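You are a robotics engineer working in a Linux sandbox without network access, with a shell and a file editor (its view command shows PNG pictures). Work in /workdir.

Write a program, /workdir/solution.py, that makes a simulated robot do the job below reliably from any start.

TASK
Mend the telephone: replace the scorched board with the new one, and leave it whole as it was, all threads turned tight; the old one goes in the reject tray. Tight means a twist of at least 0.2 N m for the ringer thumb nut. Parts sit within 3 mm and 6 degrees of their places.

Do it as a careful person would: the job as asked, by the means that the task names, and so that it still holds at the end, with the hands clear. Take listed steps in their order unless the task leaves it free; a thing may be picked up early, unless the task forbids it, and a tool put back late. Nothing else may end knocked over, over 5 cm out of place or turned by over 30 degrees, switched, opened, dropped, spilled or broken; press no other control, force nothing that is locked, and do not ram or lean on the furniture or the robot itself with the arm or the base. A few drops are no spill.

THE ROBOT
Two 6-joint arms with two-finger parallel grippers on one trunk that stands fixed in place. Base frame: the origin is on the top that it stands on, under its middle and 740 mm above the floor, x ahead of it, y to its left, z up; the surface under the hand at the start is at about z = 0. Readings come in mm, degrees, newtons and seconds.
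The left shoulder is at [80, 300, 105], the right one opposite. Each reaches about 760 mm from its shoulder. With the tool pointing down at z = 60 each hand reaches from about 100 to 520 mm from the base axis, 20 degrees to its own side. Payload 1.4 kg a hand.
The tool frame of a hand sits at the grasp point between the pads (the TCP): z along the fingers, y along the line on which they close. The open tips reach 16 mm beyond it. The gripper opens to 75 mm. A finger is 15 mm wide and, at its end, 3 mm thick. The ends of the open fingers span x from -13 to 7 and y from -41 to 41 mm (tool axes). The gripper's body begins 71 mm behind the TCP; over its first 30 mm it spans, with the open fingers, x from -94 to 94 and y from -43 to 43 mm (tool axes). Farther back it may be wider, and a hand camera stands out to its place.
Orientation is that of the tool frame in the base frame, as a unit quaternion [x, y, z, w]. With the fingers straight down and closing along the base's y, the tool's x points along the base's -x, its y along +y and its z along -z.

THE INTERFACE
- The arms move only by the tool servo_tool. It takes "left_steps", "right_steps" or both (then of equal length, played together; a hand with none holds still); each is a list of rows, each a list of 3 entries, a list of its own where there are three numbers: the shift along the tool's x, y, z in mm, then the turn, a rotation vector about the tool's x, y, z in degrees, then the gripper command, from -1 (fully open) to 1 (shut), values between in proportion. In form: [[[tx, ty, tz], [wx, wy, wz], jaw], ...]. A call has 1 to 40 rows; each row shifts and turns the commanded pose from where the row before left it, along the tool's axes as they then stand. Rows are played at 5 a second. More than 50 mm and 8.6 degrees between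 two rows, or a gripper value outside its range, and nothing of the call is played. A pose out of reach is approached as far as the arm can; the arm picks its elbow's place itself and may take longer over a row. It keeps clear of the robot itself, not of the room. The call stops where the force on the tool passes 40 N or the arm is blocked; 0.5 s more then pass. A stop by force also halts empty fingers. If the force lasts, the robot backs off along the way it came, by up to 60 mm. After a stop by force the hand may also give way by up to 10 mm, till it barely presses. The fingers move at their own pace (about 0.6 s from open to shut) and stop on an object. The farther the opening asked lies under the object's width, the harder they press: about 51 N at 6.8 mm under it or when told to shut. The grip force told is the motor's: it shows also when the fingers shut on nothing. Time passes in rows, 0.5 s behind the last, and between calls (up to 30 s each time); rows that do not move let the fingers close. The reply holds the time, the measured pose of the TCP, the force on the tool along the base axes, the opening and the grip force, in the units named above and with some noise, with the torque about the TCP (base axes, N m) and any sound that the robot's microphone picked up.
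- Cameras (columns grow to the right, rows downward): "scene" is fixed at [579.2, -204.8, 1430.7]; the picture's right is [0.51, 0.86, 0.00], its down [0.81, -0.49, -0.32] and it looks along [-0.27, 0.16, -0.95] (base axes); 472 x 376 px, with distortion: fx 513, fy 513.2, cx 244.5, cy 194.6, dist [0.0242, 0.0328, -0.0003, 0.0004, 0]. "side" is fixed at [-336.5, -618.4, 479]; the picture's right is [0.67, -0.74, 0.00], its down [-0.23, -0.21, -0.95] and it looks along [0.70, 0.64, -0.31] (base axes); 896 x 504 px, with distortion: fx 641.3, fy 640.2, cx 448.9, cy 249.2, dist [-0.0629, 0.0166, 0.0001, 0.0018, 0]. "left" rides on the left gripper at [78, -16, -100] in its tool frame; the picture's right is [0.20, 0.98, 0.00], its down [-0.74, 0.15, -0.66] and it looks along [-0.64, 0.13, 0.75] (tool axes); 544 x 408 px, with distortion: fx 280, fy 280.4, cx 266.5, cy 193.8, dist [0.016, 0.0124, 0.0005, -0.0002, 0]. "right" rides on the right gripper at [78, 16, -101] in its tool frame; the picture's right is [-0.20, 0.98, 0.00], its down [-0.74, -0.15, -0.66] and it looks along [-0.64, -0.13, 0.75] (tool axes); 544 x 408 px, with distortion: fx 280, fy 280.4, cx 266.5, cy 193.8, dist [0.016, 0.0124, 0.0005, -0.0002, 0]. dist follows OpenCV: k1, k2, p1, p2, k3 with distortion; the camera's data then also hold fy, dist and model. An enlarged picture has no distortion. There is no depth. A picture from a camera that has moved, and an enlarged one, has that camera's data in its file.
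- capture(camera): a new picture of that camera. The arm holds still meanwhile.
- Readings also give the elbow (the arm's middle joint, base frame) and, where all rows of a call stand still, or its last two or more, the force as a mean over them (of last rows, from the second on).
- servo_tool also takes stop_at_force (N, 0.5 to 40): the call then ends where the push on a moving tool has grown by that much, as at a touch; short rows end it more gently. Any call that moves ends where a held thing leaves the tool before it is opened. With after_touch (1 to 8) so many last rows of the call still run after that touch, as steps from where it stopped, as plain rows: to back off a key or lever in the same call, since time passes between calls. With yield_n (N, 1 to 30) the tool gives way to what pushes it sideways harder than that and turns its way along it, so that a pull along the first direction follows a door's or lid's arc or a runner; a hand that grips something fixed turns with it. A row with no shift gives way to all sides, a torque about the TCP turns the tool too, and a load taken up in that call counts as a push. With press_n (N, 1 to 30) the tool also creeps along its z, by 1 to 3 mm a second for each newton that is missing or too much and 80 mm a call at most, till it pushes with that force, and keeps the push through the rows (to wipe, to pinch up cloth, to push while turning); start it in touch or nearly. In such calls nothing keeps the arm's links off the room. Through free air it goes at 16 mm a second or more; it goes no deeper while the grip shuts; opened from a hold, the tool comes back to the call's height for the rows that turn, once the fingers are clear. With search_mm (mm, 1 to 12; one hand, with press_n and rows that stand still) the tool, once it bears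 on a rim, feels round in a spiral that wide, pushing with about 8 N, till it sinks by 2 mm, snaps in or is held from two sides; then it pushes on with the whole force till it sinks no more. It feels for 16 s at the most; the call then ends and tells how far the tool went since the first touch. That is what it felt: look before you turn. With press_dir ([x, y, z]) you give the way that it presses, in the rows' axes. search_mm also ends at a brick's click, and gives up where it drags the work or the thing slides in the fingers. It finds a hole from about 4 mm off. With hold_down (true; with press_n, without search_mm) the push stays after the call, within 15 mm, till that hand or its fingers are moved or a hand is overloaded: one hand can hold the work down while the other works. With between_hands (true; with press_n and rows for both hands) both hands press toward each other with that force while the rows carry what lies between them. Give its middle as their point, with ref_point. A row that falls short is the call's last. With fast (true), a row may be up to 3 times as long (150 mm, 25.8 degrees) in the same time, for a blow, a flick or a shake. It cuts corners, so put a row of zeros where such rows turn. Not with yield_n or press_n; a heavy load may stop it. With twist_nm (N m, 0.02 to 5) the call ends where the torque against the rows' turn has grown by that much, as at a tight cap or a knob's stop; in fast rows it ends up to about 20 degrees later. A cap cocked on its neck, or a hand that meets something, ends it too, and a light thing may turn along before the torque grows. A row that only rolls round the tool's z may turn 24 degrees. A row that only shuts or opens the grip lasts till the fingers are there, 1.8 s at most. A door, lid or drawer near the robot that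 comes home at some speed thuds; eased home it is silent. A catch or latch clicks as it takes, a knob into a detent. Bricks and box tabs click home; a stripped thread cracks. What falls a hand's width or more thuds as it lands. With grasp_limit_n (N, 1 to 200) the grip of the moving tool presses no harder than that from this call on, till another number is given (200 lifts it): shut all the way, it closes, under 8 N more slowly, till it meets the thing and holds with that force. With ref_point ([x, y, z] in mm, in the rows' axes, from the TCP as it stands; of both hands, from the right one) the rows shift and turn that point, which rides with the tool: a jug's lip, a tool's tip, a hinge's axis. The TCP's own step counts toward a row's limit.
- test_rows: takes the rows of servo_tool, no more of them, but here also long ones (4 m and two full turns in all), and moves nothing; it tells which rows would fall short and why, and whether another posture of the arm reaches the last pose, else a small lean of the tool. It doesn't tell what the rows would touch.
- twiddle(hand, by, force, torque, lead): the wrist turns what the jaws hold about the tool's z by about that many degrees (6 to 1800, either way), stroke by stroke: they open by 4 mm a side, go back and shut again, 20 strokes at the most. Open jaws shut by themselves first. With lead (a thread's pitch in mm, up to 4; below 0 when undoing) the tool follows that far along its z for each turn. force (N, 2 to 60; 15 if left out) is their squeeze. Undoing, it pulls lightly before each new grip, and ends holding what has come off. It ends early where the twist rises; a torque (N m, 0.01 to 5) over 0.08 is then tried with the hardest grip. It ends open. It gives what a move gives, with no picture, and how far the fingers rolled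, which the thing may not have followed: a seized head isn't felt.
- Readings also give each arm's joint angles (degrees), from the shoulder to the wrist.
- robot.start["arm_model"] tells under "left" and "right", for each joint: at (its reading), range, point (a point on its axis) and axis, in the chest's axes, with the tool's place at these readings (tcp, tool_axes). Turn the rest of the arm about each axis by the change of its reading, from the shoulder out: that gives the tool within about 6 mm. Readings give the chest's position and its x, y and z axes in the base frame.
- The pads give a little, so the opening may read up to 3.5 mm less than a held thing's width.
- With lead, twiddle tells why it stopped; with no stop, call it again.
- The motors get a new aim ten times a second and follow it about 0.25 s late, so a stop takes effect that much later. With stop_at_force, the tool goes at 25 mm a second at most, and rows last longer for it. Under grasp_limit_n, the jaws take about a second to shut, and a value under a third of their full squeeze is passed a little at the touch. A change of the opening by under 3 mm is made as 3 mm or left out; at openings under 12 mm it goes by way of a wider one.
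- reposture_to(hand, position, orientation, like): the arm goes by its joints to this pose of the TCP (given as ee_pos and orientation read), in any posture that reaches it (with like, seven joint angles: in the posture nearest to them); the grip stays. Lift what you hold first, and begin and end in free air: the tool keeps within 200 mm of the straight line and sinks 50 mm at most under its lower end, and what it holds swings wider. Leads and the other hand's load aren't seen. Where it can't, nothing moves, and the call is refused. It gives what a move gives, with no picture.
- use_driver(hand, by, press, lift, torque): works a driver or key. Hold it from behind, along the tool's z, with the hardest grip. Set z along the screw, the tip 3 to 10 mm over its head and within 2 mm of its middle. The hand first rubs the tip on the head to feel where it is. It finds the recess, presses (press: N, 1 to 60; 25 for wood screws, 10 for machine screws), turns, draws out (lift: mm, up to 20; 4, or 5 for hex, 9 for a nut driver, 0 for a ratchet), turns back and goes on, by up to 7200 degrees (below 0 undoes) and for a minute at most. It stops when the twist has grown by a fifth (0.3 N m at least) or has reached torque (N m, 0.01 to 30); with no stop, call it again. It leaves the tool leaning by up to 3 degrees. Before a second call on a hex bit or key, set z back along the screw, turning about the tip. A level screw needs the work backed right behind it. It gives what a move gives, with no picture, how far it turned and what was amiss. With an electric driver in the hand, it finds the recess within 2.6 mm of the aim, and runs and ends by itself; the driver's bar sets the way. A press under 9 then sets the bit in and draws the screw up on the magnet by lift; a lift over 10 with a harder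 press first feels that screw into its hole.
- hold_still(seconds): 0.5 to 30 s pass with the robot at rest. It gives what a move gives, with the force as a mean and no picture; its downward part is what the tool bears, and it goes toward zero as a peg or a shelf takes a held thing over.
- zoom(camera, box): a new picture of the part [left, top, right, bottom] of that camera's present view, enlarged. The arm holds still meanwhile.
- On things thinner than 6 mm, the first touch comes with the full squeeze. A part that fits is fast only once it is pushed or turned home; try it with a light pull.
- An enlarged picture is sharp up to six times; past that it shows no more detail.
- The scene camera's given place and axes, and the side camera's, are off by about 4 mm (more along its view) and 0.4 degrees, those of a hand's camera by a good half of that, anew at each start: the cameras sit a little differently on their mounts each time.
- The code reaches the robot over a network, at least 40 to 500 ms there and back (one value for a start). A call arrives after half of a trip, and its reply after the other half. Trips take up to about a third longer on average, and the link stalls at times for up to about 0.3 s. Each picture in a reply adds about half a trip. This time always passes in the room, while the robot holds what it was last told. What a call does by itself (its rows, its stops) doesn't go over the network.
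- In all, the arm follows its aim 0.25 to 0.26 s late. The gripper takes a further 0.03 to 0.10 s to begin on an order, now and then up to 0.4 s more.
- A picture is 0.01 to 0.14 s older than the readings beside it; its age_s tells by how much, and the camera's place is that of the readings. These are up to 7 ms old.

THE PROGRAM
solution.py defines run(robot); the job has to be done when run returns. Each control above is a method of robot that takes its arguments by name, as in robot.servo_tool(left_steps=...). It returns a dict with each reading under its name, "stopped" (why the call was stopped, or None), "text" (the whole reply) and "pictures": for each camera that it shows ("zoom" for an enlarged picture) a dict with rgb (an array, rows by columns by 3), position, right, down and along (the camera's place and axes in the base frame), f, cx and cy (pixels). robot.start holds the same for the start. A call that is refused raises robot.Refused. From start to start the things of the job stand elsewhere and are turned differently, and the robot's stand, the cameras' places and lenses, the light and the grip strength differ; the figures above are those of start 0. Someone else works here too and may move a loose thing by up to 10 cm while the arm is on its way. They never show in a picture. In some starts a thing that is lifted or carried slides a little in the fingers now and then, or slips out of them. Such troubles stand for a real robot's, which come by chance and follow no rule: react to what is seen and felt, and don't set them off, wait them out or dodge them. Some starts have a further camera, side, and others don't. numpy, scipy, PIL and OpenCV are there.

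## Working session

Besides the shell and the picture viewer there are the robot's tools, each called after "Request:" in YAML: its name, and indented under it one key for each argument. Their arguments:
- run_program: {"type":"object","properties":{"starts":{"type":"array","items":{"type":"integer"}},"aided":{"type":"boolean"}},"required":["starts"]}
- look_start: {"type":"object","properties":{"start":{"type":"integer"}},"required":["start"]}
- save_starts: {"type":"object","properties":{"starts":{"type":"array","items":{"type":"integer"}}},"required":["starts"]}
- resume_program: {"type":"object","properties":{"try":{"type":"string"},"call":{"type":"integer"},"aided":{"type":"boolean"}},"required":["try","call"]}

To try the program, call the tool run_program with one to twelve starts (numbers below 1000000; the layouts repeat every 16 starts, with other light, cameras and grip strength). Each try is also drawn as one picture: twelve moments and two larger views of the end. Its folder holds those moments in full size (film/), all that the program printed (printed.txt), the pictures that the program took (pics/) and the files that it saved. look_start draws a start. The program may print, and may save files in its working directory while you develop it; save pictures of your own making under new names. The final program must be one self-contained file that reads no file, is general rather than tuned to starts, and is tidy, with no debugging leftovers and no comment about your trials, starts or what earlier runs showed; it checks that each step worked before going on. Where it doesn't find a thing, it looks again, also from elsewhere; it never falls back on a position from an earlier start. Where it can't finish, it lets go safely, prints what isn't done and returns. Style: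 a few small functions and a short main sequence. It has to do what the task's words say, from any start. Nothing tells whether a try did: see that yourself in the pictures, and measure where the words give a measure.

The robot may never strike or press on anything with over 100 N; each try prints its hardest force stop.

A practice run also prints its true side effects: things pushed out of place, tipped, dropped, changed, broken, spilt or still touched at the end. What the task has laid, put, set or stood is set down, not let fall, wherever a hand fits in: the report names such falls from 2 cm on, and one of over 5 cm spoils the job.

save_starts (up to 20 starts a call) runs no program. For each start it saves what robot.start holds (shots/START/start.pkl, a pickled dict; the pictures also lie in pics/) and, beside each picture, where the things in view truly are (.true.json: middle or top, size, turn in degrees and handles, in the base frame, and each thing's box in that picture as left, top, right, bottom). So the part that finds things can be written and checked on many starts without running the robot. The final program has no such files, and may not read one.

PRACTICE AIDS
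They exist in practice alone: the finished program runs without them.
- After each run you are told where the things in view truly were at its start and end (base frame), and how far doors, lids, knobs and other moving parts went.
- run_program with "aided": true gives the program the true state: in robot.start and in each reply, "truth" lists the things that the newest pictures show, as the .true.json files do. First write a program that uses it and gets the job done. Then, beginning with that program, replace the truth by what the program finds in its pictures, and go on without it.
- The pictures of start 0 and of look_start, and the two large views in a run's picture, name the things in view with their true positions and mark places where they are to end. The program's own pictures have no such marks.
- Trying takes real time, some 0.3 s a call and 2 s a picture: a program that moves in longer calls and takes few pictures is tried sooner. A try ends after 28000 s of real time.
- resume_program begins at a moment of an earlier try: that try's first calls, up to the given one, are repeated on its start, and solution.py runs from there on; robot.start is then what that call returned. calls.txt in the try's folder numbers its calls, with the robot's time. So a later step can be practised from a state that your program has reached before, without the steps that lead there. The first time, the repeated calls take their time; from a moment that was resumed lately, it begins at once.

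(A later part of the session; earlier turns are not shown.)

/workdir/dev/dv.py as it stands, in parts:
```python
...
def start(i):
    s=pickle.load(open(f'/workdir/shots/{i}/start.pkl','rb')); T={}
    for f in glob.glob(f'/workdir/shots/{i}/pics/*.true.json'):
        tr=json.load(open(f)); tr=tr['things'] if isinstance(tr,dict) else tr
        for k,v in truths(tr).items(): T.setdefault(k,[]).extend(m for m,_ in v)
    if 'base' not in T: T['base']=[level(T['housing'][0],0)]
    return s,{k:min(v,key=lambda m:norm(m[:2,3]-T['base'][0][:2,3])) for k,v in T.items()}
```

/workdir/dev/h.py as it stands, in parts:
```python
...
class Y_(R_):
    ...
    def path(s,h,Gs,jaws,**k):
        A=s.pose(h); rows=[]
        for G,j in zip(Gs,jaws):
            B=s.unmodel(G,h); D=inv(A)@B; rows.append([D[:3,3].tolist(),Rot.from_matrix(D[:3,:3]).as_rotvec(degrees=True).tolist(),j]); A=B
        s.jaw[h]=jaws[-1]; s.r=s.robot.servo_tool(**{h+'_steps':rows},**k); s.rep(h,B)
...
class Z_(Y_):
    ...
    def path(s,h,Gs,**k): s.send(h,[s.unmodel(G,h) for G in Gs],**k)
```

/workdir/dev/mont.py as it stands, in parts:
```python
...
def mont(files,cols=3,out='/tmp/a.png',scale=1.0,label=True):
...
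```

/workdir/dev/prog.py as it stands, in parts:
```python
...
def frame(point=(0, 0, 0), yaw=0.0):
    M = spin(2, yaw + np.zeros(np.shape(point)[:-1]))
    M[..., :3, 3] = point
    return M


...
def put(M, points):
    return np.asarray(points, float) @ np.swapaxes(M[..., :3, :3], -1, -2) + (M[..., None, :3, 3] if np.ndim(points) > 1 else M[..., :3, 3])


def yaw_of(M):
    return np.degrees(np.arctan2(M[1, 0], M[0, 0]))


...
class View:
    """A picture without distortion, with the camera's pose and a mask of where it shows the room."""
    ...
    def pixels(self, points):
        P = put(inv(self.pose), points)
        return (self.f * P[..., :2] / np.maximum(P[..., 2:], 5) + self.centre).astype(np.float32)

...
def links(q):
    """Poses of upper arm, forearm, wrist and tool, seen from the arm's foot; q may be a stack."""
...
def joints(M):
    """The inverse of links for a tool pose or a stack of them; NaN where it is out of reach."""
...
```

```bash
cd /workdir; cat dev/p2_models.py dev/p3_arm.py dev/dv.py dev/mont.py
```

```text
# ---------------------------------------------------------------- the things
# Each has its origin in the middle of its underside. The telephone's x runs along the handset, its y to the rear.

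CREAM, DARK, STEEL, WHITE = (190, 175, 135), (50, 50, 54), (160, 160, 165), (205, 203, 198)


def rect(width, depth, z, x=0, y=0, corner=0):
    sx, sy = np.array([1, -1, -1, 1]), np.array([1, 1, -1, -1])
    return np.vstack([np.c_[x + sx * (width / 2 - corner * (1 - np.cos(a))), y + sy * (depth / 2 - corner * (1 - np.sin(a))), np.full(4, z)]
                      for a in np.linspace(0, np.pi / 2, 4 if corner else 1)])


def box(width, depth, low, high, x=0, y=0, corner=0):
    return np.vstack([rect(width, depth, z, x, y, corner) for z in (low, high)])


def lathe(profile, x=0, y=0, sides=20):
    a = np.arange(sides) * 2 * np.pi / sides
    return np.vstack([np.c_[x + r * np.cos(a), y + r * np.sin(a), np.full(sides, z)] for r, z in profile])


def base_solids():
    posts = [(lathe([(3.2, 14.5), (3.2, 28), (1.7, 32)], x, y, 12), STEEL, OUTLINE) for x in (-52, 52) for y in (-50, 62)]
    return [(box(156, 216, 0, 11.2, corner=9.5), (45, 48, 56), CREASES), (box(147.8, 207.6, 11.2, 14.5, corner=6.5), STEEL, OUTLINE)] + posts


def board_solids(transformer):
    solids = [(box(124, 160, 0, 2), (45, 110, 55)), (box(27.7, 21.5, 2, 23.7, 0, 7.8), transformer),
              (lathe([(5, 2), (5, 11.9)], 48, 12.7, 12), DARK), (box(17.7, 7, 2, 4.6, 47, -13.8), DARK)]
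    solids += [(lathe([(5, 2), (5, 11.5)], -48, y, 12), (30, 55, 120)) for y in (-1.3, 16.7)]
    solids += [(lathe([(7, 2), (7, 2.1)], x, y, 16), WHITE) for x in (-52, 52) for y in (-55, 57)]
    return [(corners, colour, OUTLINE) for corners, colour in solids]


def ringer_solids():
    bells = [(lathe([(20, 5), (20.5, 13.3), (17.4, 19.9), (4, 23)], x), (165, 130, 45), OUTLINE) for x in (-22.4, 22.4)]
    coil = lathe([(4.9, -10.6), (4.9, 10.6)], 8, -17, 12)[:, ::-1]
    return [(box(122, 44, 0, 3), STEEL, OUTLINE), (coil, (160, 75, 35), OUTLINE)] + bells


def nut_solids():
    return [(lathe([(12, 25), (12, 35)]), DARK, OUTLINE), (lathe([(6.7, 0), (6.7, 25)]), DARK, OUTLINE),
            (lathe([(3.1, 34.9), (3.1, 35.1)], sides=12), (10, 10, 10), OUTLINE)]


def keypad_solids():
    face = frame((0, 0, 31.1)) @ spin(0, 12)
    keys = [(put(face, box(11.7, 11.7, 0, 4.3, 17 * i, 17.3 * j - 0.3)), WHITE, OUTLINE) for i in (-1, 0, 1) for j in (-1.5, -0.5, 0.5, 1.5)]
    return [(np.vstack([rect(55.2, 72.4, 0), put(face, rect(55.2, 74, 0))]), DARK, OUTLINE), (box(122, 21, 0, 2.6), STEEL, OUTLINE)] + keys


def housing_solids():
    def roof(corners):
        return corners + np.outer(np.minimum(54.8, 51 + 0.214 * corners[:, 1]), (0, 0, 1))

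    eaves = np.vstack([rect(156, 216, -4.3, corner=9), rect(156, 0, -4.3, y=18), rect(147, 207, 0, corner=6), rect(147, 0, 0, y=18)])
    solids = [(np.vstack([rect(156, 216, 0, corner=9), roof(eaves)]), CREAM, OUTLINE), (roof(box(59.2, 77.2, 0, 0.2, y=-50.2)), DARK, OUTLINE),
              (roof(box(50, 10.7, 0, 0.2, y=2)), WHITE, OUTLINE), (box(72, 21.3, 54.8, 81.2, y=52), CREAM, CREASES)]
    for x in (-36.1, 36.1):
        solids.append((np.vstack([rect(13.3, 66.4, 54.8, x, 52), rect(13.3, 54.7, 84, x, 52)]), CREAM, CREASES))
        solids += [(np.vstack([rect(13.3, 7.7, 84, x, 52 + s * 23.5), rect(13.3, 3.7, 99, x, 52 + s * 25)]), CREAM, CREASES) for s in (-1, 1)]
    return solids


def handset_solids():
    ring = lathe([(1, 0)], sides=16)
    ring = np.sign(ring) * abs(ring) ** 0.6
    handle = np.vstack([np.c_[np.full(16, x), 17.2 * ring[:, 0], (top + 26 + (top - 26) * ring[:, 1]) / 2]
                        for x, top in ((-74, 44.4), (-45, 47.5), (45, 47.5), (74, 44.4))])
    return [(handle, CREAM, OUTLINE)] + [(lathe([(28, 0), (28, 11), (25.8, 26.5), (16, 38.9)], x, sides=24), CREAM, OUTLINE) for x in (-79, 79)]


def finger_solids(opening):
    """The fingers' tips and shanks in the tool frame."""
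    sections = [(15, -6.2, 3.9, 2.6), (-8.3, -24.6, 2.8, 9.1), (-64, -66, 8, 31)]
    rings = [np.array([(x, opening / 2 + y, z) for x, y in ((front, 0), (back, 0), (back, thick), (front, min(thick, 8)))])
             for z, front, back, thick in sections]
    return [(np.vstack(rings[k:k + 2]) * (1, side, 1), DARK, OUTLINE) for k in (0, 1) for side in (-1, 1)]


NUTS = ("left nut", "right nut")
SHAPES = {name: Shape(solids) for name, solids in {
    "base": base_solids(), "scorched board": board_solids((40, 36, 34)) + [(lathe([(34, 2), (34, 2.1)], 0, 5, 12), (55, 48, 42), NO_EDGES)],
    "new board": board_solids((190, 145, 30)), "ringer": ringer_solids(), "left nut": nut_solids(), "right nut": nut_solids(),
    "keypad": keypad_solids(), "housing": housing_solids(), "handset": handset_solids(),
    "pad": [(box(140, 180, 0, 8, corner=4), (185, 115, 130), OUTLINE)], "tray": [(box(180, 220, 0, 32, corner=12), (170, 45, 40), OUTLINE)],
    "leaflet": [(put(frame((0, -96, 0)) @ spin(0, -28), box(420, 3, 0, 300)), (200, 198, 188), OUTLINE)]}.items()}
SEATS = {"scorched board": (0, 5, 18), "new board": (0, 5, 18), "ringer": (0, 62, 20), "left nut": (-52, 62, 23), "right nut": (52, 62, 23),
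         "keypad": (0, -50, 20), "housing": (0, 0, 12), "handset": (0, 52, 71)}


def joined(parts):
    """One shape from several things, given as {name: pose in the new shape's frame}."""
    return Shape([(put(M, corners), colour, kind) for name, M in parts.items() for corners, colour, kind in SHAPES[name].solids])


# ---------------------------------------------------------------- the arms
# Joints: azimuth, shoulder, elbow, wrist pitch, wrist swing, roll.

JOINT_LIMITS = np.array([[-140, -70, 10, -88, -75, -118], [140, 100, 170, 88, 75, 118]])


def links(q):
    """Poses of upper arm, forearm, wrist and tool, seen from the arm's foot; q may be a stack."""
    q = np.moveaxis(q, -1, 0)
    upper = spin(2, q[0]) @ frame((20, 0, 105)) @ spin(1, q[1])
    fore = upper @ frame((0, 0, 264)) @ spin(1, q[2] - 90)
    wrist = fore @ frame((245, 0, 60)) @ spin(1, q[3] + 90)
    return upper, fore, wrist, wrist @ frame((0, 0, 74)) @ spin(0, -q[4]) @ spin(2, q[5]) @ frame((44, 0, 166.25))


def joints(M):
    """The inverse of links for a tool pose or a stack of them; NaN where it is out of reach."""
    x, z = M[..., :3, 0], M[..., :3, 2]
    wrist = M[..., :3, 3] - 166.25 * z - 44 * x
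    azimuth = np.arctan2(wrist[..., 1], wrist[..., 0])
    out, across = (np.stack([np.cos(a), np.sin(a), 0 * a], -1) for a in (azimuth, azimuth + np.pi / 2))
    pitch = np.arctan2((z * out).sum(-1), z[..., 2]) % (2 * np.pi)
    unrolled = np.cross(across, np.sin(pitch)[..., None] * out + np.multiply.outer(np.cos(pitch), (0, 0, 1)))
    roll = np.arctan2((np.cross(unrolled, x) * z).sum(-1), (unrolled * x).sum(-1))
    r, h = (wrist * out).sum(-1) - 74 * np.sin(pitch) - 20, wrist[..., 2] - 74 * np.cos(pitch) - 105
    span, upper, fore = np.hypot(r, h), 264, np.hypot(245, 60)
    with np.errstate(invalid="ignore"):
        shoulder = np.arctan2(r, h) - np.arccos((upper ** 2 + span ** 2 - fore ** 2) / (2 * upper * span))
        elbow = np.pi - np.arccos((upper ** 2 + fore ** 2 - span ** 2) / (2 * upper * fore)) + np.arctan2(60, 245)
    return np.degrees(np.stack([azimuth, shoulder, elbow, pitch - shoulder - elbow, np.arcsin((z * across).sum(-1)), roll], -1))


def leeway(q):
    """Degrees left to the nearest joint limit; below zero where there is no such posture."""
    return np.nan_to_num(np.minimum(q - JOINT_LIMITS[0], JOINT_LIMITS[1] - q).min(-1), nan=-99)


"""dev helpers for prog"""
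import sys,pickle,json,time,glob; sys.path.insert(0,'/workdir/dev')
import prog; from prog import *
from mont import mont
np.set_printoptions(precision=2, suppress=True, linewidth=170)
def draw(view,items,scale=2,mask=True):
    im=view.rgb.copy()
    if mask: im[view.clear==0]=im[view.clear==0]*0.6+np.array([0,50,50])
    im=cv2.resize(im,None,fx=scale,fy=scale,interpolation=cv2.INTER_CUBIC)
    for k,(shape,M) in enumerate(items):
        P,D=outline(view,shape,M,[(s,N) for s,N in items if N is not M])
        if len(P):
          for u,v in (view.pixels(put(M,P))+.5)*scale-.5: cv2.circle(im,(int(round(u*16)),int(round(v*16))),9,[(255,0,255),(255,255,0),(0,255,255)][k%3],-1,cv2.LINE_AA,4)
    return im
NAMES={'telephone base':'base','telephone housing':'housing','telephone handset':'handset','telephone keypad':'keypad','bell ringer':'ringer','scorched board':'scorched board','new board':'new board','antistatic pad':'pad','reject tray':'tray','leaflet':'leaflet','ringer thumb nut':'nut'}
def truths(tr):
    out={}
    for t in tr:
        if 'centre' in t and t['name'] in NAMES:
            out.setdefault(NAMES[t['name']],[]).append((frame([*t['centre'][:2],t['foot_top_z'][0]],t['yaw']),t['tilt']))
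    return out
def start(i):
    s=pickle.load(open(f'/workdir/shots/{i}/start.pkl','rb')); T={}
    for f in glob.glob(f'/workdir/shots/{i}/pics/*.true.json'):
        tr=json.load(open(f)); tr=tr['things'] if isinstance(tr,dict) else tr
        for k,v in truths(tr).items(): T.setdefault(k,[]).extend(m for m,_ in v)
    if 'base' not in T: T['base']=[level(T['housing'][0],0)]
    return s,{k:min(v,key=lambda m:norm(m[:2,3]-T['base'][0][:2,3])) for k,v in T.items()}
import sys
from PIL import Image, ImageDraw
def mont(files,cols=3,out='/tmp/a.png',scale=1.0,label=True):
    ims=[Image.open(f).convert('RGB') if isinstance(f,str) else Image.fromarray(f) for f in files]
    ims=[im.resize((int(im.width*scale),int(im.height*scale)),Image.LANCZOS) for im in ims]
    w=max(i.width for i in ims);h=max(i.height for i in ims)
    cols=min(cols,len(ims))
    W=Image.new('RGB',(w*cols,h*((len(ims)+cols-1)//cols)))
    for i,im in enumerate(ims):
        if label and isinstance(files[i],str): ImageDraw.Draw(im).text((3,3),files[i].split('/')[-1],fill=(255,255,0))
        W.paste(im,((i%cols)*w,(i//cols)*h))
    W.save(out)
if __name__=='__main__':
    mont(sys.argv[3:],int(sys.argv[1]),scale=float(sys.argv[2]))
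```

View /workdir/start0/pics/000_scene.png

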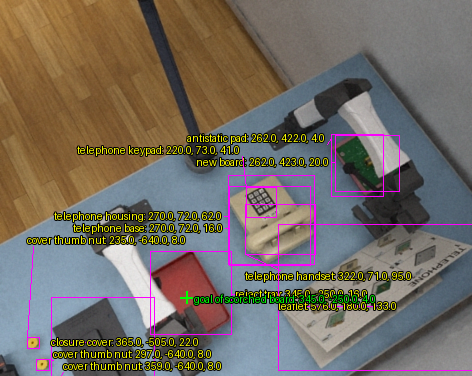

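```bash
cd /workdir; cat dev/h.py; ls runs; ls shots/0 shots/0/pics; cat shots/0/pics/*scene*.true.json | head -c 3000
```

```text
import numpy as np, pickle, time
from scipy.spatial.transform import Rotation as Rot
np.set_printoptions(precision=2, suppress=True, linewidth=160)
def T(p=(0,0,0),R=np.eye(3)):
    M=np.eye(4); M[:3,:3]=R; M[:3,3]=p; return M
def Rz(d): return Rot.from_euler('z',d,degrees=True).as_matrix()
def Ry(d): return Rot.from_euler('y',d,degrees=True).as_matrix()
def Rx(d): return Rot.from_euler('x',d,degrees=True).as_matrix()
DOWN=np.diag([-1.,1,-1])
def pose(r,h): return T(r[h+'_ee_pos'],Rot.from_quat(r[h+'_orientation']).as_matrix())
def rows_between(A,B,jaw,step=30,turn=7):
    d=np.linalg.norm(B[:3,3]-A[:3,3]); w=Rot.from_matrix(A[:3,:3].T@B[:3,:3]).as_rotvec(degrees=True)
    n=int(max(1,np.ceil(d/step),np.ceil(np.linalg.norm(w)/turn)))
    out=[];R=A[:3,:3]
    for i in range(n):
        out.append([(R.T@(B[:3,3]-A[:3,3])/n).tolist(),(w/n).tolist(),jaw])
        R=R@Rot.from_rotvec(w/n,degrees=True).as_matrix()
    return out
def diff(A,B):
    return B[:3,3]-A[:3,3], Rot.from_matrix(B[:3,:3]@A[:3,:3].T).as_rotvec(degrees=True)
from PIL import Image
def ik(M,hand):
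    x,z=M[:3,0],M[:3,2]; side=1 if hand=='left' else -1
    W=M[:3,3]-166.25*z-44*x-[60,300*side,105]
    az=np.arctan2(W[1],W[0]); er=np.array([np.cos(az),np.sin(az),0]); et=np.array([-er[1],er[0],0])
    S=np.arctan2(z@er,z[2])%(2*np.pi); d=np.sin(S)*er+[0,0,np.cos(S)]
    swing=np.arcsin(z@et)
    r,h=W@er-74*np.sin(S)-20,W[2]-74*np.cos(S)
    D=np.hypot(r,h); a,b=264,252.24
    c=(a*a+b*b-D*D)/(2*a*b)
    if abs(c)>1: return None
    j2=np.arctan2(r,h)-np.arccos((a*a+D*D-b*b)/(2*a*D))
    j4=np.pi-np.arccos(c)+np.arctan2(60,245)
    x0=np.cross(et,d)
    roll=np.arctan2(np.cross(x0,x)@z,x0@x)
    return np.degrees([-side*az,j2,j4,S-j2-j4,np.pi/2+side*swing,-side*roll])
def tool(p,head=0,tilt=0): return T(p,Rz(head)@Ry(-tilt)@DOWN)
class R_:
    def __init__(s,robot):
        s.robot=robot; s.r=robot.start; s.jaw={'left':-1,'right':-1}; s.log=open('log.txt','w'); s.n=0; s.pics=[]
        if 'left_ee_pos' not in s.r: s.r=robot.hold_still(seconds=0.5)
        for h in s.jaw:
            if s.r[h+'_finger_force']>3: s.jaw[h]=1
    def p(s,*a): print(*a,file=s.log,flush=True)
    def pose(s,h): return pose(s.r,h)
    def rep(s,h,B=None):
        r=s.r; extra=[l for l in r['text'].split('\n') if not l.startswith(('left_','right_','chest','time','stops so','stopped')) and 'joints allow' not in l]
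        s.p(h,np.array(r[h+'_ee_pos']),*(diff(B,s.pose(h)) if B is not None else ()),'F',r[h+'_force'],r[h+'_ft_torque'],'o',r[h+'_opening'],r[h+'_finger_force'],'t',r['time'],(r['stopped'] or '')[:90],extra)
    def go(s,h,B,step=30,fix=0,**k):
        for i in range(fix+1):
            rows=rows_between(s.pose(h),B,s.jaw[h],step)
            while rows:
                s.r=s.robot.servo_tool(**{h+'_steps':rows[:40]},**k); rows=rows[40:]
            s.rep(h,B)
    def up(s,h,d,**k):
        B=s.pose(h); B[:3,3]+=d if np.ndim(d) else [0,0,d]; s.go(h,B,**k)
    def grip(s,h,jaw,**k):
        s.jaw[h]=jaw; s.r=s.robot.servo_tool(**{h+'_steps':[[[0,0,0],[0,0,0],jaw]]},**k); s.rep(h)
    def keep(s,r,name,key):
        p=r['pictures'][key]; Image.fromarray(p['rgb']).save(name+'.png'); p=dict(p); p['truth']=r.get('truth'); p['read']={k:v for k,v in s.r.items() if k.startswith(('left_','right_'))}
        pickle.dump(p,open(name+'.pkl','wb')); s.last=r; return p
    def cap(s,cam,name): return s.keep(s.robot.capture(camera=cam),name,cam)
    def zoom(s,cam,box,name): return s.keep(s.robot.zoom(camera=cam,box=[int(b) for b in box]),name,'zoom')
    def zoom_at(s,cam,P,rad,name):
        p=s.fixed[cam]; d=np.array(P)-p['position']; z=d@p['along']; u=p['cx']+p['f']*(d@p['right'])/z; v=p['cy']+p['f']*(d@p['down'])/z
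        H,W=p['rgb'].shape[:2]; b=p['f']*rad/z; a=b*W/H
        return s.zoom(cam,[max(0,u-a),max(0,v-b),min(W,u+a),min(H,v+b)],name)
    def truth(s,*names):
        for t in s.last.get('truth',[]):
            if 'centre' in t and any(n in t['name'] for n in names): s.p('   T',t['name'],t['centre'],t['yaw'],t['tilt'],t['foot_top_z'])
def fixed(start): return pickle.load(open(f'/workdir/shots/{start}/start.pkl','rb'))['pictures']
import models
from models import View,Shape,solids,fingers,scan,fit,frame,inv,draw
class X_(R_):
    err=np.eye(4)
    def see(s,h,names,W,name,rad=20,held=None,rim=12):
        p=s.cap(h,name); v=View(p); Tt=s.pose(h); tl=inv(v.pose)@Tt; oth=[(Shape(fingers(s.r[h+'_opening'])),tl,2)]
        if held: oth.append((Shape(solids([held[0]])),tl@held[1],2))
        S=Shape(solids(names)); M=tl@inv(s.true(h))@W
        sc,M=scan(v,S,M,rad,[-4,0,4],2,oth,rim=rim); M,q,N,H=fit(v,S,M,oth)
        Tr=W@inv(M)@tl; s.dp=Tr[:3,3]-Tt[:3,3]; s.dR=Tr[:3,:3]@Tt[:3,:3].T
        s.p('   see',name,round(sc,2),round(q,2),N,'err',*diff(Tt,Tr),'dq',ik(Tr,h)-ik(Tt,h),'true',Tr[:3,3]); return Tr
    dp=np.array([-8,-11,-5.]); dR=Rot.from_rotvec([-3,-2,4.4],degrees=True).as_matrix()
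    def true(s,h): P=s.pose(h); return T(P[:3,3]+s.dp,s.dR@P[:3,:3])
    def to(s,h,B,**k): s.go(h,T(B[:3,3]-s.dp,s.dR.T@B[:3,:3]),**k)
def fk(q,hand):
    side=1 if hand=='left' else -1
    M=T([60,300*side,105],Rz(-side*q[0]))@T([20,0,0],Ry(q[1]))@T([0,0,264],Ry(q[2]-90))@T([245,0,60],Ry(q[3]+90))@T([0,0,74],Rx(-side*(q[4]-90)))@T(R=Rz(-side*q[5]))
    return M@T([44,0,166.25])
def X6(x): return T(x[:3],Rot.from_rotvec(x[3:],degrees=True).as_matrix())
CAL=np.array([1.89,-0.76,-0.56,-3.08,-1.79,2.59,0.45,-2.11,0.27,0.01,-0.15,-0.95,-0.57,2.04,-11.27,1.29,-0.2,2.76])
class Y_(R_):
    def model(s,A,h): return X6(CAL[12:])@fk(ik(A,h)+CAL[:6],h)@X6(CAL[6:12])
    def unmodel(s,G,h): return fk(ik(inv(X6(CAL[12:]))@G@inv(X6(CAL[6:12])),h)-CAL[:6],h)
    def true(s,h): return s.model(s.pose(h),h)
    def to(s,h,G,**k): s.go(h,s.unmodel(G,h),**k)
    def see(s,h,names,W,name,rad=10,held=None,rim=12,slack=(10,5)):
        p=s.cap(h,name); v=View(p); tl=inv(v.pose)@s.pose(h); oth=[(Shape(fingers(s.r[h+'_opening'])),tl,2)]
        if held: oth.append((Shape(solids([held[0]])),tl@held[1],2))
        S=Shape(solids(names)); M=tl@inv(s.true(h))@W
        if rad: sc,M=scan(v,S,M,rad,[-4,0,4],2,oth,rim=rim)
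        M,q,N,H=fit(v,S,M,oth,slack=slack,reaches=(12,6,3) if rad else (6,3)); W2=s.true(h)@inv(tl)@M
        s.p('   see',name,round(q,2),N,'moved',*diff(W,W2)); return W2
    def path(s,h,Gs,jaws,**k):
        A=s.pose(h); rows=[]
        for G,j in zip(Gs,jaws):
            B=s.unmodel(G,h); D=inv(A)@B; rows.append([D[:3,3].tolist(),Rot.from_matrix(D[:3,:3]).as_rotvec(degrees=True).tolist(),j]); A=B
        s.jaw[h]=jaws[-1]; s.r=s.robot.servo_tool(**{h+'_steps':rows},**k); s.rep(h,B)
def jaw(w): return 1-w/37.5
up=lambda G,d:T([0,0,d])@G
class Z_(Y_):
    def __init__(s,robot):
        super().__init__(robot); s.cmd={h:s.pose(h) for h in s.jaw}
    def send(s,h,Bs,jaws=None,quiet=False,**k):
        A=s.cmd[h]; rows=[]
        for B in Bs: rows+=rows_between(A,B,s.jaw[h],k.get('step',30)); A=B
        k.pop('step',None)
        while rows: s.r=s.robot.servo_tool(**{h+'_steps':rows[:40]},**k); rows=rows[40:]
        s.cmd[h]=A.copy()
        if s.r['stopped']:
            if 'line' in s.r['stopped']: s.cmd[h][2,3]=s.pose(h)[2,3]
            else: s.cmd[h]=s.pose(h)
        if 'press_n' in k: s.cmd[h][:3,3]=s.pose(h)[:3,3]
        if not quiet: s.rep(h,A)
    def go(s,h,B,fix=0,**k):
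        s.send(h,[B],quiet=fix>0,**k)
        for i in range(fix):
            s.send(h,[s.cmd[h]@inv(s.pose(h))@B],quiet=True)
        if fix: s.rep(h,B)
    def up(s,h,d,**k): s.send(h,[T(d if np.ndim(d) else [0,0,d])@s.cmd[h]],**k)
    def path(s,h,Gs,**k): s.send(h,[s.unmodel(G,h) for G in Gs],**k)
002_start3
003_start0
004_start0
005_start0
006_start0
007_start0
008_start0
009_start0
010_start0
011_start0
012_start0
013_start0
014_start0
015_start0
016_start0
016_start1
016_start10
016_start15
016_start2
shots/0:
pics
start.pkl

shots/0/pics:
000_left.json
000_left.png
000_left.true.json
000_right.json
000_right.png
000_right.true.json
000_scene.json
000_scene.png
000_scene.true.json
000_side.json
000_side.png
000_side.true.json
{"time_s": 0.0, "things": [{"name": "telephone base", "centre": [270.0, 72.0, 16.0], "size": [156.0, 216.0, 32.0], "yaw": -91.0, "tilt": 0, "foot_top_z": [0.0, 32.0], "box": [229, 186, 310, 265]}, {"name": "new board", "centre": [262.0, 423.0, 20.0], "size": [124.0, 160.0, 24.0], "yaw": -88.0, "tilt": 0, "foot_top_z": [8.0, 32.0], "box": [335, 135, 399, 191]}, {"name": "telephone keypad", "centre": [220.0, 73.0, 41.0], "size": [122.0, 74.0, 43.0], "yaw": -91.0, "tilt": 0, "foot_top_z": [20.0, 63.0], "box": [246, 187, 276, 217]}, {"name": "telephone handset", "centre": [322.0, 71.0, 95.0], "size": [214.0, 56.0, 47.0], "yaw": -91.0, "tilt": 0, "foot_top_z": [71.0, 118.0], "box": [245, 204, 315, 254]}, {"name": "telephone housing", "centre": [270.0, 72.0, 62.0], "size": [156.0, 216.0, 99.0], "yaw": -91.0, "tilt": 0, "foot_top_z": [12.0, 111.0], "box": [228, 175, 314, 264]}, {"name": "reject tray", "top": [345.0, -250.0, 4.0], "size": [174.0, 214.0], "yaw": -90.0}, {"name": "reject tray", "centre": [345.0, -250.0, 16.0], "size": [180.0, 220.0, 32.0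], "yaw": -90.0, "tilt": 0, "foot_top_z": [0.0, 32.0], "box": [150, 251, 231, 334]}, {"name": "leaflet", "centre": [576.0, 180.0, 133.0], "size": [420.0, 193.0, 265.0], "yaw": -87.0, "tilt": 0, "foot_top_z": [0.0, 265.0], "box": [278, 224, 474, 370]}, {"name": "antistatic pad", "centre": [262.0, 422.0, 4.0], "size": [140.0, 180.0, 8.0], "yaw": -91.0, "tilt": 0, "foot_top_z": [0.0, 8.0], "box": [331, 134, 383, 196]}, {"name": "closure cover", "centre": [365.0, -505.0, 22.0], "size": [280.0, 160.0, 43.0], "yaw": 0.0, "tilt": 0, "foot_top_z": [0.0, 43.0], "box": [51, 297, 154, 391]}, {"name": "cover thumb nut", "centre": [359.0, -640.0, 8.0], "size": [28.0, 28.0, 16.0], "yaw": 90.0, "tilt": 0, "foot_top_z": [0.0, 16.0], "box": [46, 380, 59, 391]}, {"name": "tray thumb nut", "centre": [485.0, -640.0, 8.0], "size": [28.0, 28.0, 16.0], "yaw": 90.0, "tilt": 0, "foot_top_z": [0.0, 16.0]}, {"name": "cover thumb nut", "centre": [297.0, -640.0, 8.0], "size": [28.0, 28.0, 16.0], "yaw": 90.0, "tilt": 0, "foot_top_z": [0.0, 16.0], "box": [36, 359, 49, 370]}, {"name": "cover thumb nut", "centre": [235.0, -640.0, 8.0], "size": [28.0, 28.0, 16.0], "yaw": 90.0, "tilt": 0, "foot_top_z": [0.0, 16.0], "box": [27, 337, 39, 348]}]}
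```

```bash
cd /workdir; cat > /tmp/m.py <<'E'
import sys; sys.path.insert(0,'/workdir/dev')
from dv import *
ims=[]
for i in range(16):
    s,T=start(i)
    p=s['pictures']['scene']; print(i,p['rgb'].shape,np.round(p['position']),round(p['f']),list(s['pictures']),s['left_ee_pos'],s['right_ee_pos'], np.round(T['leaflet'][:2,3]) if 'leaflet' in T else None, round(yaw_of(T['leaflet'])) if 'leaflet' in T else None)
    ims.append(p['rgb'])
mont(ims,4)
E
python3 /tmp/m.py
```

```text
0 (376, 472, 3) [ 579. -205. 1431.] 513 ['scene', 'right', 'left', 'side'] [395.3, 296.9, 120.4] [396.6, -296.8, 122.0] [576. 180.] -87
1 (376, 472, 3) [ 508.    1. 1466.] 513 ['scene', 'right', 'left', 'side'] [397.4, 296.6, 124.7] [399.3, -297.2, 127.7] [ 520. -111.] -87
2 (376, 472, 3) [-91.  15. 631.] 204 ['scene', 'right', 'left', 'side'] [397.5, 296.3, 108.9] [398.4, -296.3, 121.6] [614. 170.] -86
3 (376, 472, 3) [-86. -12. 637.] 200 ['scene', 'right', 'left', 'side'] [396.4, 296.7, 116.6] [396.5, -296.6, 122.1] [556. -81.] -90
4 (376, 472, 3) [ 472.  770. 1498.] 513 ['scene', 'right', 'left', 'side'] [189.2, 625.6, 118.2] [397.1, -296.8, 122.2] [ 629. -540.] -90
5 (376, 472, 3) [-100.   52.  642.] 248 ['scene', 'right', 'left', 'side'] [397.0, 296.8, 117.1] [395.9, -296.7, 122.5] [ 629. -340.] -90
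6 (376, 472, 3) [ 392.  190. 1489.] 513 ['scene', 'right', 'left', 'side'] [396.0, 296.7, 116.2] [396.4, -296.8, 121.9] [618. -45.] -86
7 (376, 472, 3) [-102.   48.  636.] 192 ['scene', 'right', 'left', 'side'] [387.1, 220.7, 126.2] [396.4, -296.5, 122.0] [414. 505.] -89
8 (376, 472, 3) [ 484.  225. 1464.] 513 ['scene', 'right', 'left', 'side'] [396.7, 296.8, 117.1] [396.8, -296.5, 121.6] [571. 194.] -94
9 (376, 472, 3) [ 468.  310. 1452.] 513 ['scene', 'right', 'left', 'side'] [396.5, 296.5, 116.4] [397.6, -296.3, 121.6] [590.   4.] -92
10 (376, 472, 3) [ 543. -153. 1475.] 513 ['scene', 'right', 'left', 'side'] [398.5, 296.2, 115.7] [398.9, -296.9, 129.4] [583. -16.] -88
11 (376, 472, 3) [ 540.   38. 1140.] 445 ['scene', 'right', 'left', 'side'] [397.1, 296.7, 116.1] [396.7, -296.3, 121.9] [592. 164.] -85
12 (376, 472, 3) [-99. -24. 626.] 219 ['scene', 'right', 'left', 'side'] [396.1, 297.0, 117.1] [396.6, -296.9, 122.2] [582.  33.] -102
13 (376, 472, 3) [ 525. -210. 1135.] 463 ['scene', 'right', 'left', 'side'] [397.8, 296.9, 125.8] [398.5, -297.3, 126.9] [ 623. -125.] -94
14 (376, 472, 3) [ -32. -135. 1067.] 513 ['scene', 'right', 'left', 'side'] [396.0, 296.7, 116.7] [396.8, -297.3, 121.6] [576.  -8.] -90
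15 (376, 472, 3) [-107.   18.  618.] 215 ['scene', 'right', 'left', 'side'] [397.7, 296.0, 105.3] [396.9, -297.1, 123.3] [554. 292.] -104
```

View /tmp/a.png

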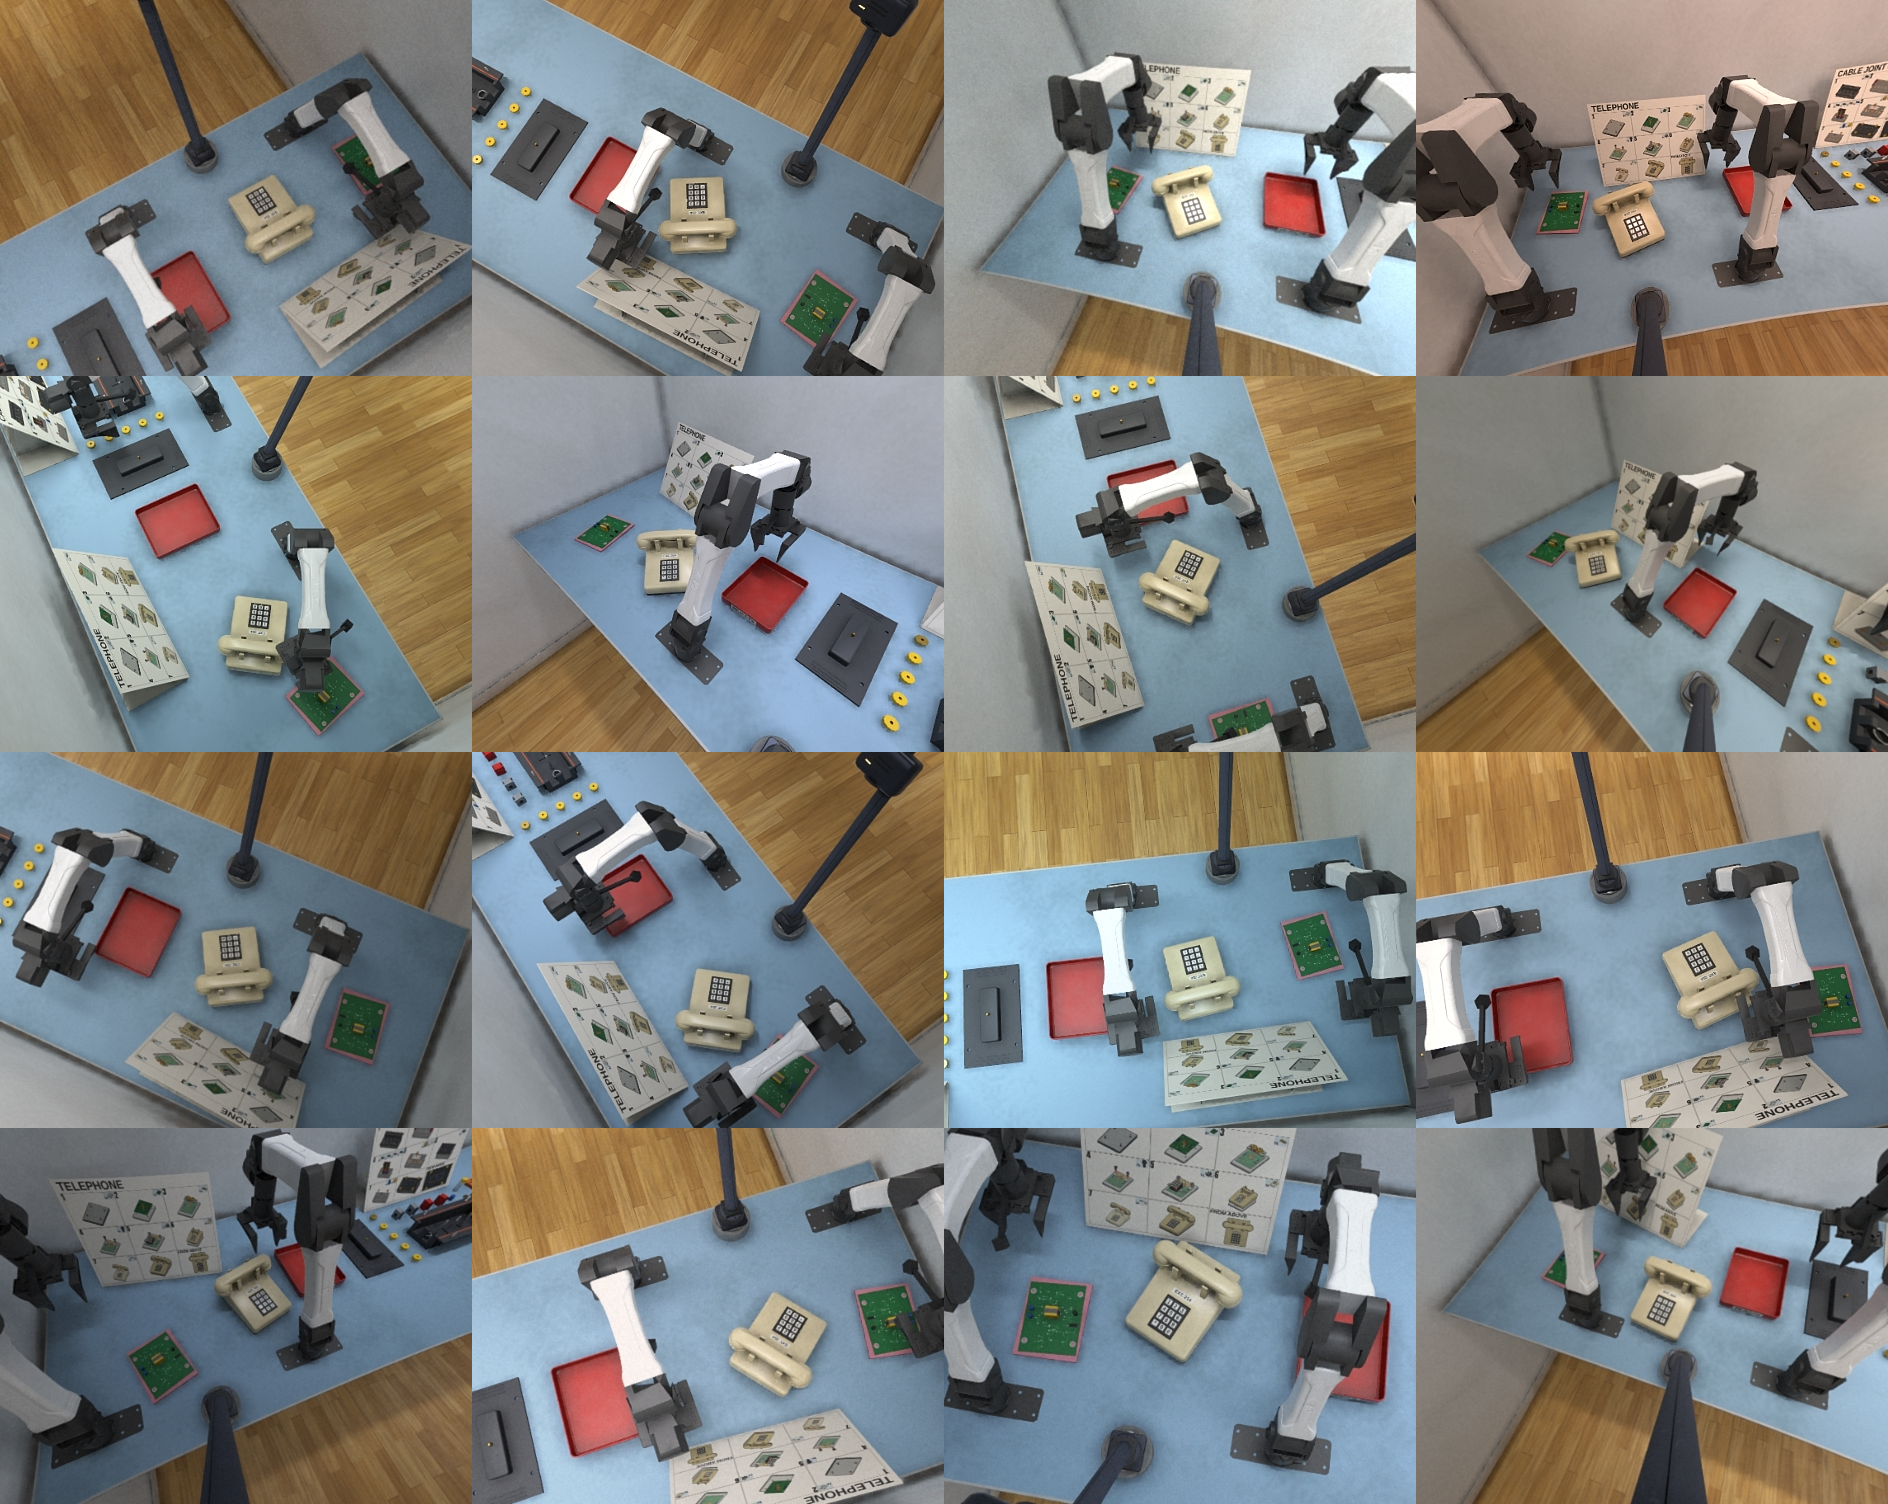

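```bash
cd /workdir; cat > /tmp/m.py <<'E'
import sys; sys.path.insert(0,'/workdir/dev')
from dv import *
def chain(a,b,n,r): return np.c_[np.linspace(a,b,n),np.broadcast_to(r,n) if np.ndim(r)==0 else np.linspace(*r,n)]
def body(side,opening):
    upper=chain((0,0,0),(0,0,264),7,52)
    fore=np.vstack([chain((0,0,0),(50,0,55),2,52),chain((90,0,60),(245,0,60),5,42)])
    wrist=np.vstack([chain((0,0,0),(0,0,74),3,44),[(-45,0,40,40)]])
    hand=np.vstack([chain((-44,0,-160),(-44,0,-125),2,42)]+[chain((-70,y,-92),(-15,y,-92),3,28) for y in (-20,20)]+[chain((10,0,-125),(78,-16*side,-105),4,(14,24))]
        +[chain((-1,s*(opening/2+2),11),(-29,s*(opening/2+10),-60),6,(6,30)) for s in (-1,1)])
    return upper,fore,wrist,hand
ims=[]
for i,cam,box in ((0,'side',None),(11,'scene',None),(14,'scene',None),(7,'side',None)):
    s,T=start(i); v=View(s['pictures'][cam]); k=2 if cam=='scene' else 1.5
    im=cv2.resize(v.rgb,None,fx=k,fy=k,interpolation=cv2.INTER_CUBIC); im=np.clip(im*1.4,0,255).astype(np.uint8)
    for h,side in (('left',1),('right',-1)):
        M=frame(s[h+'_ee_pos']); M[:3,:3]=Rotation.from_quat(s[h+'_orientation']).as_matrix(); F=frame((60,300*side,0))
        q=joints(inv(F)@M)
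        for L,B in zip(links(q),body(side,75)):
            P=put(F@L,B[:,:3]); uv=v.pixels(P); d=put(inv(v.pose),P)[:,2]
            for (a,b),r in zip(uv,B[:,3]*v.f/d): cv2.circle(im,(int(a*k),int(b*k)),int(abs(r)*k),(255,255,0),1,cv2.LINE_AA)
    ims.append(im)
mont([ims[0],ims[3]],1,out='/tmp/b.png'); mont(ims[1:3],2)
E
python3 /tmp/m.py
```

```text
(no output)
```

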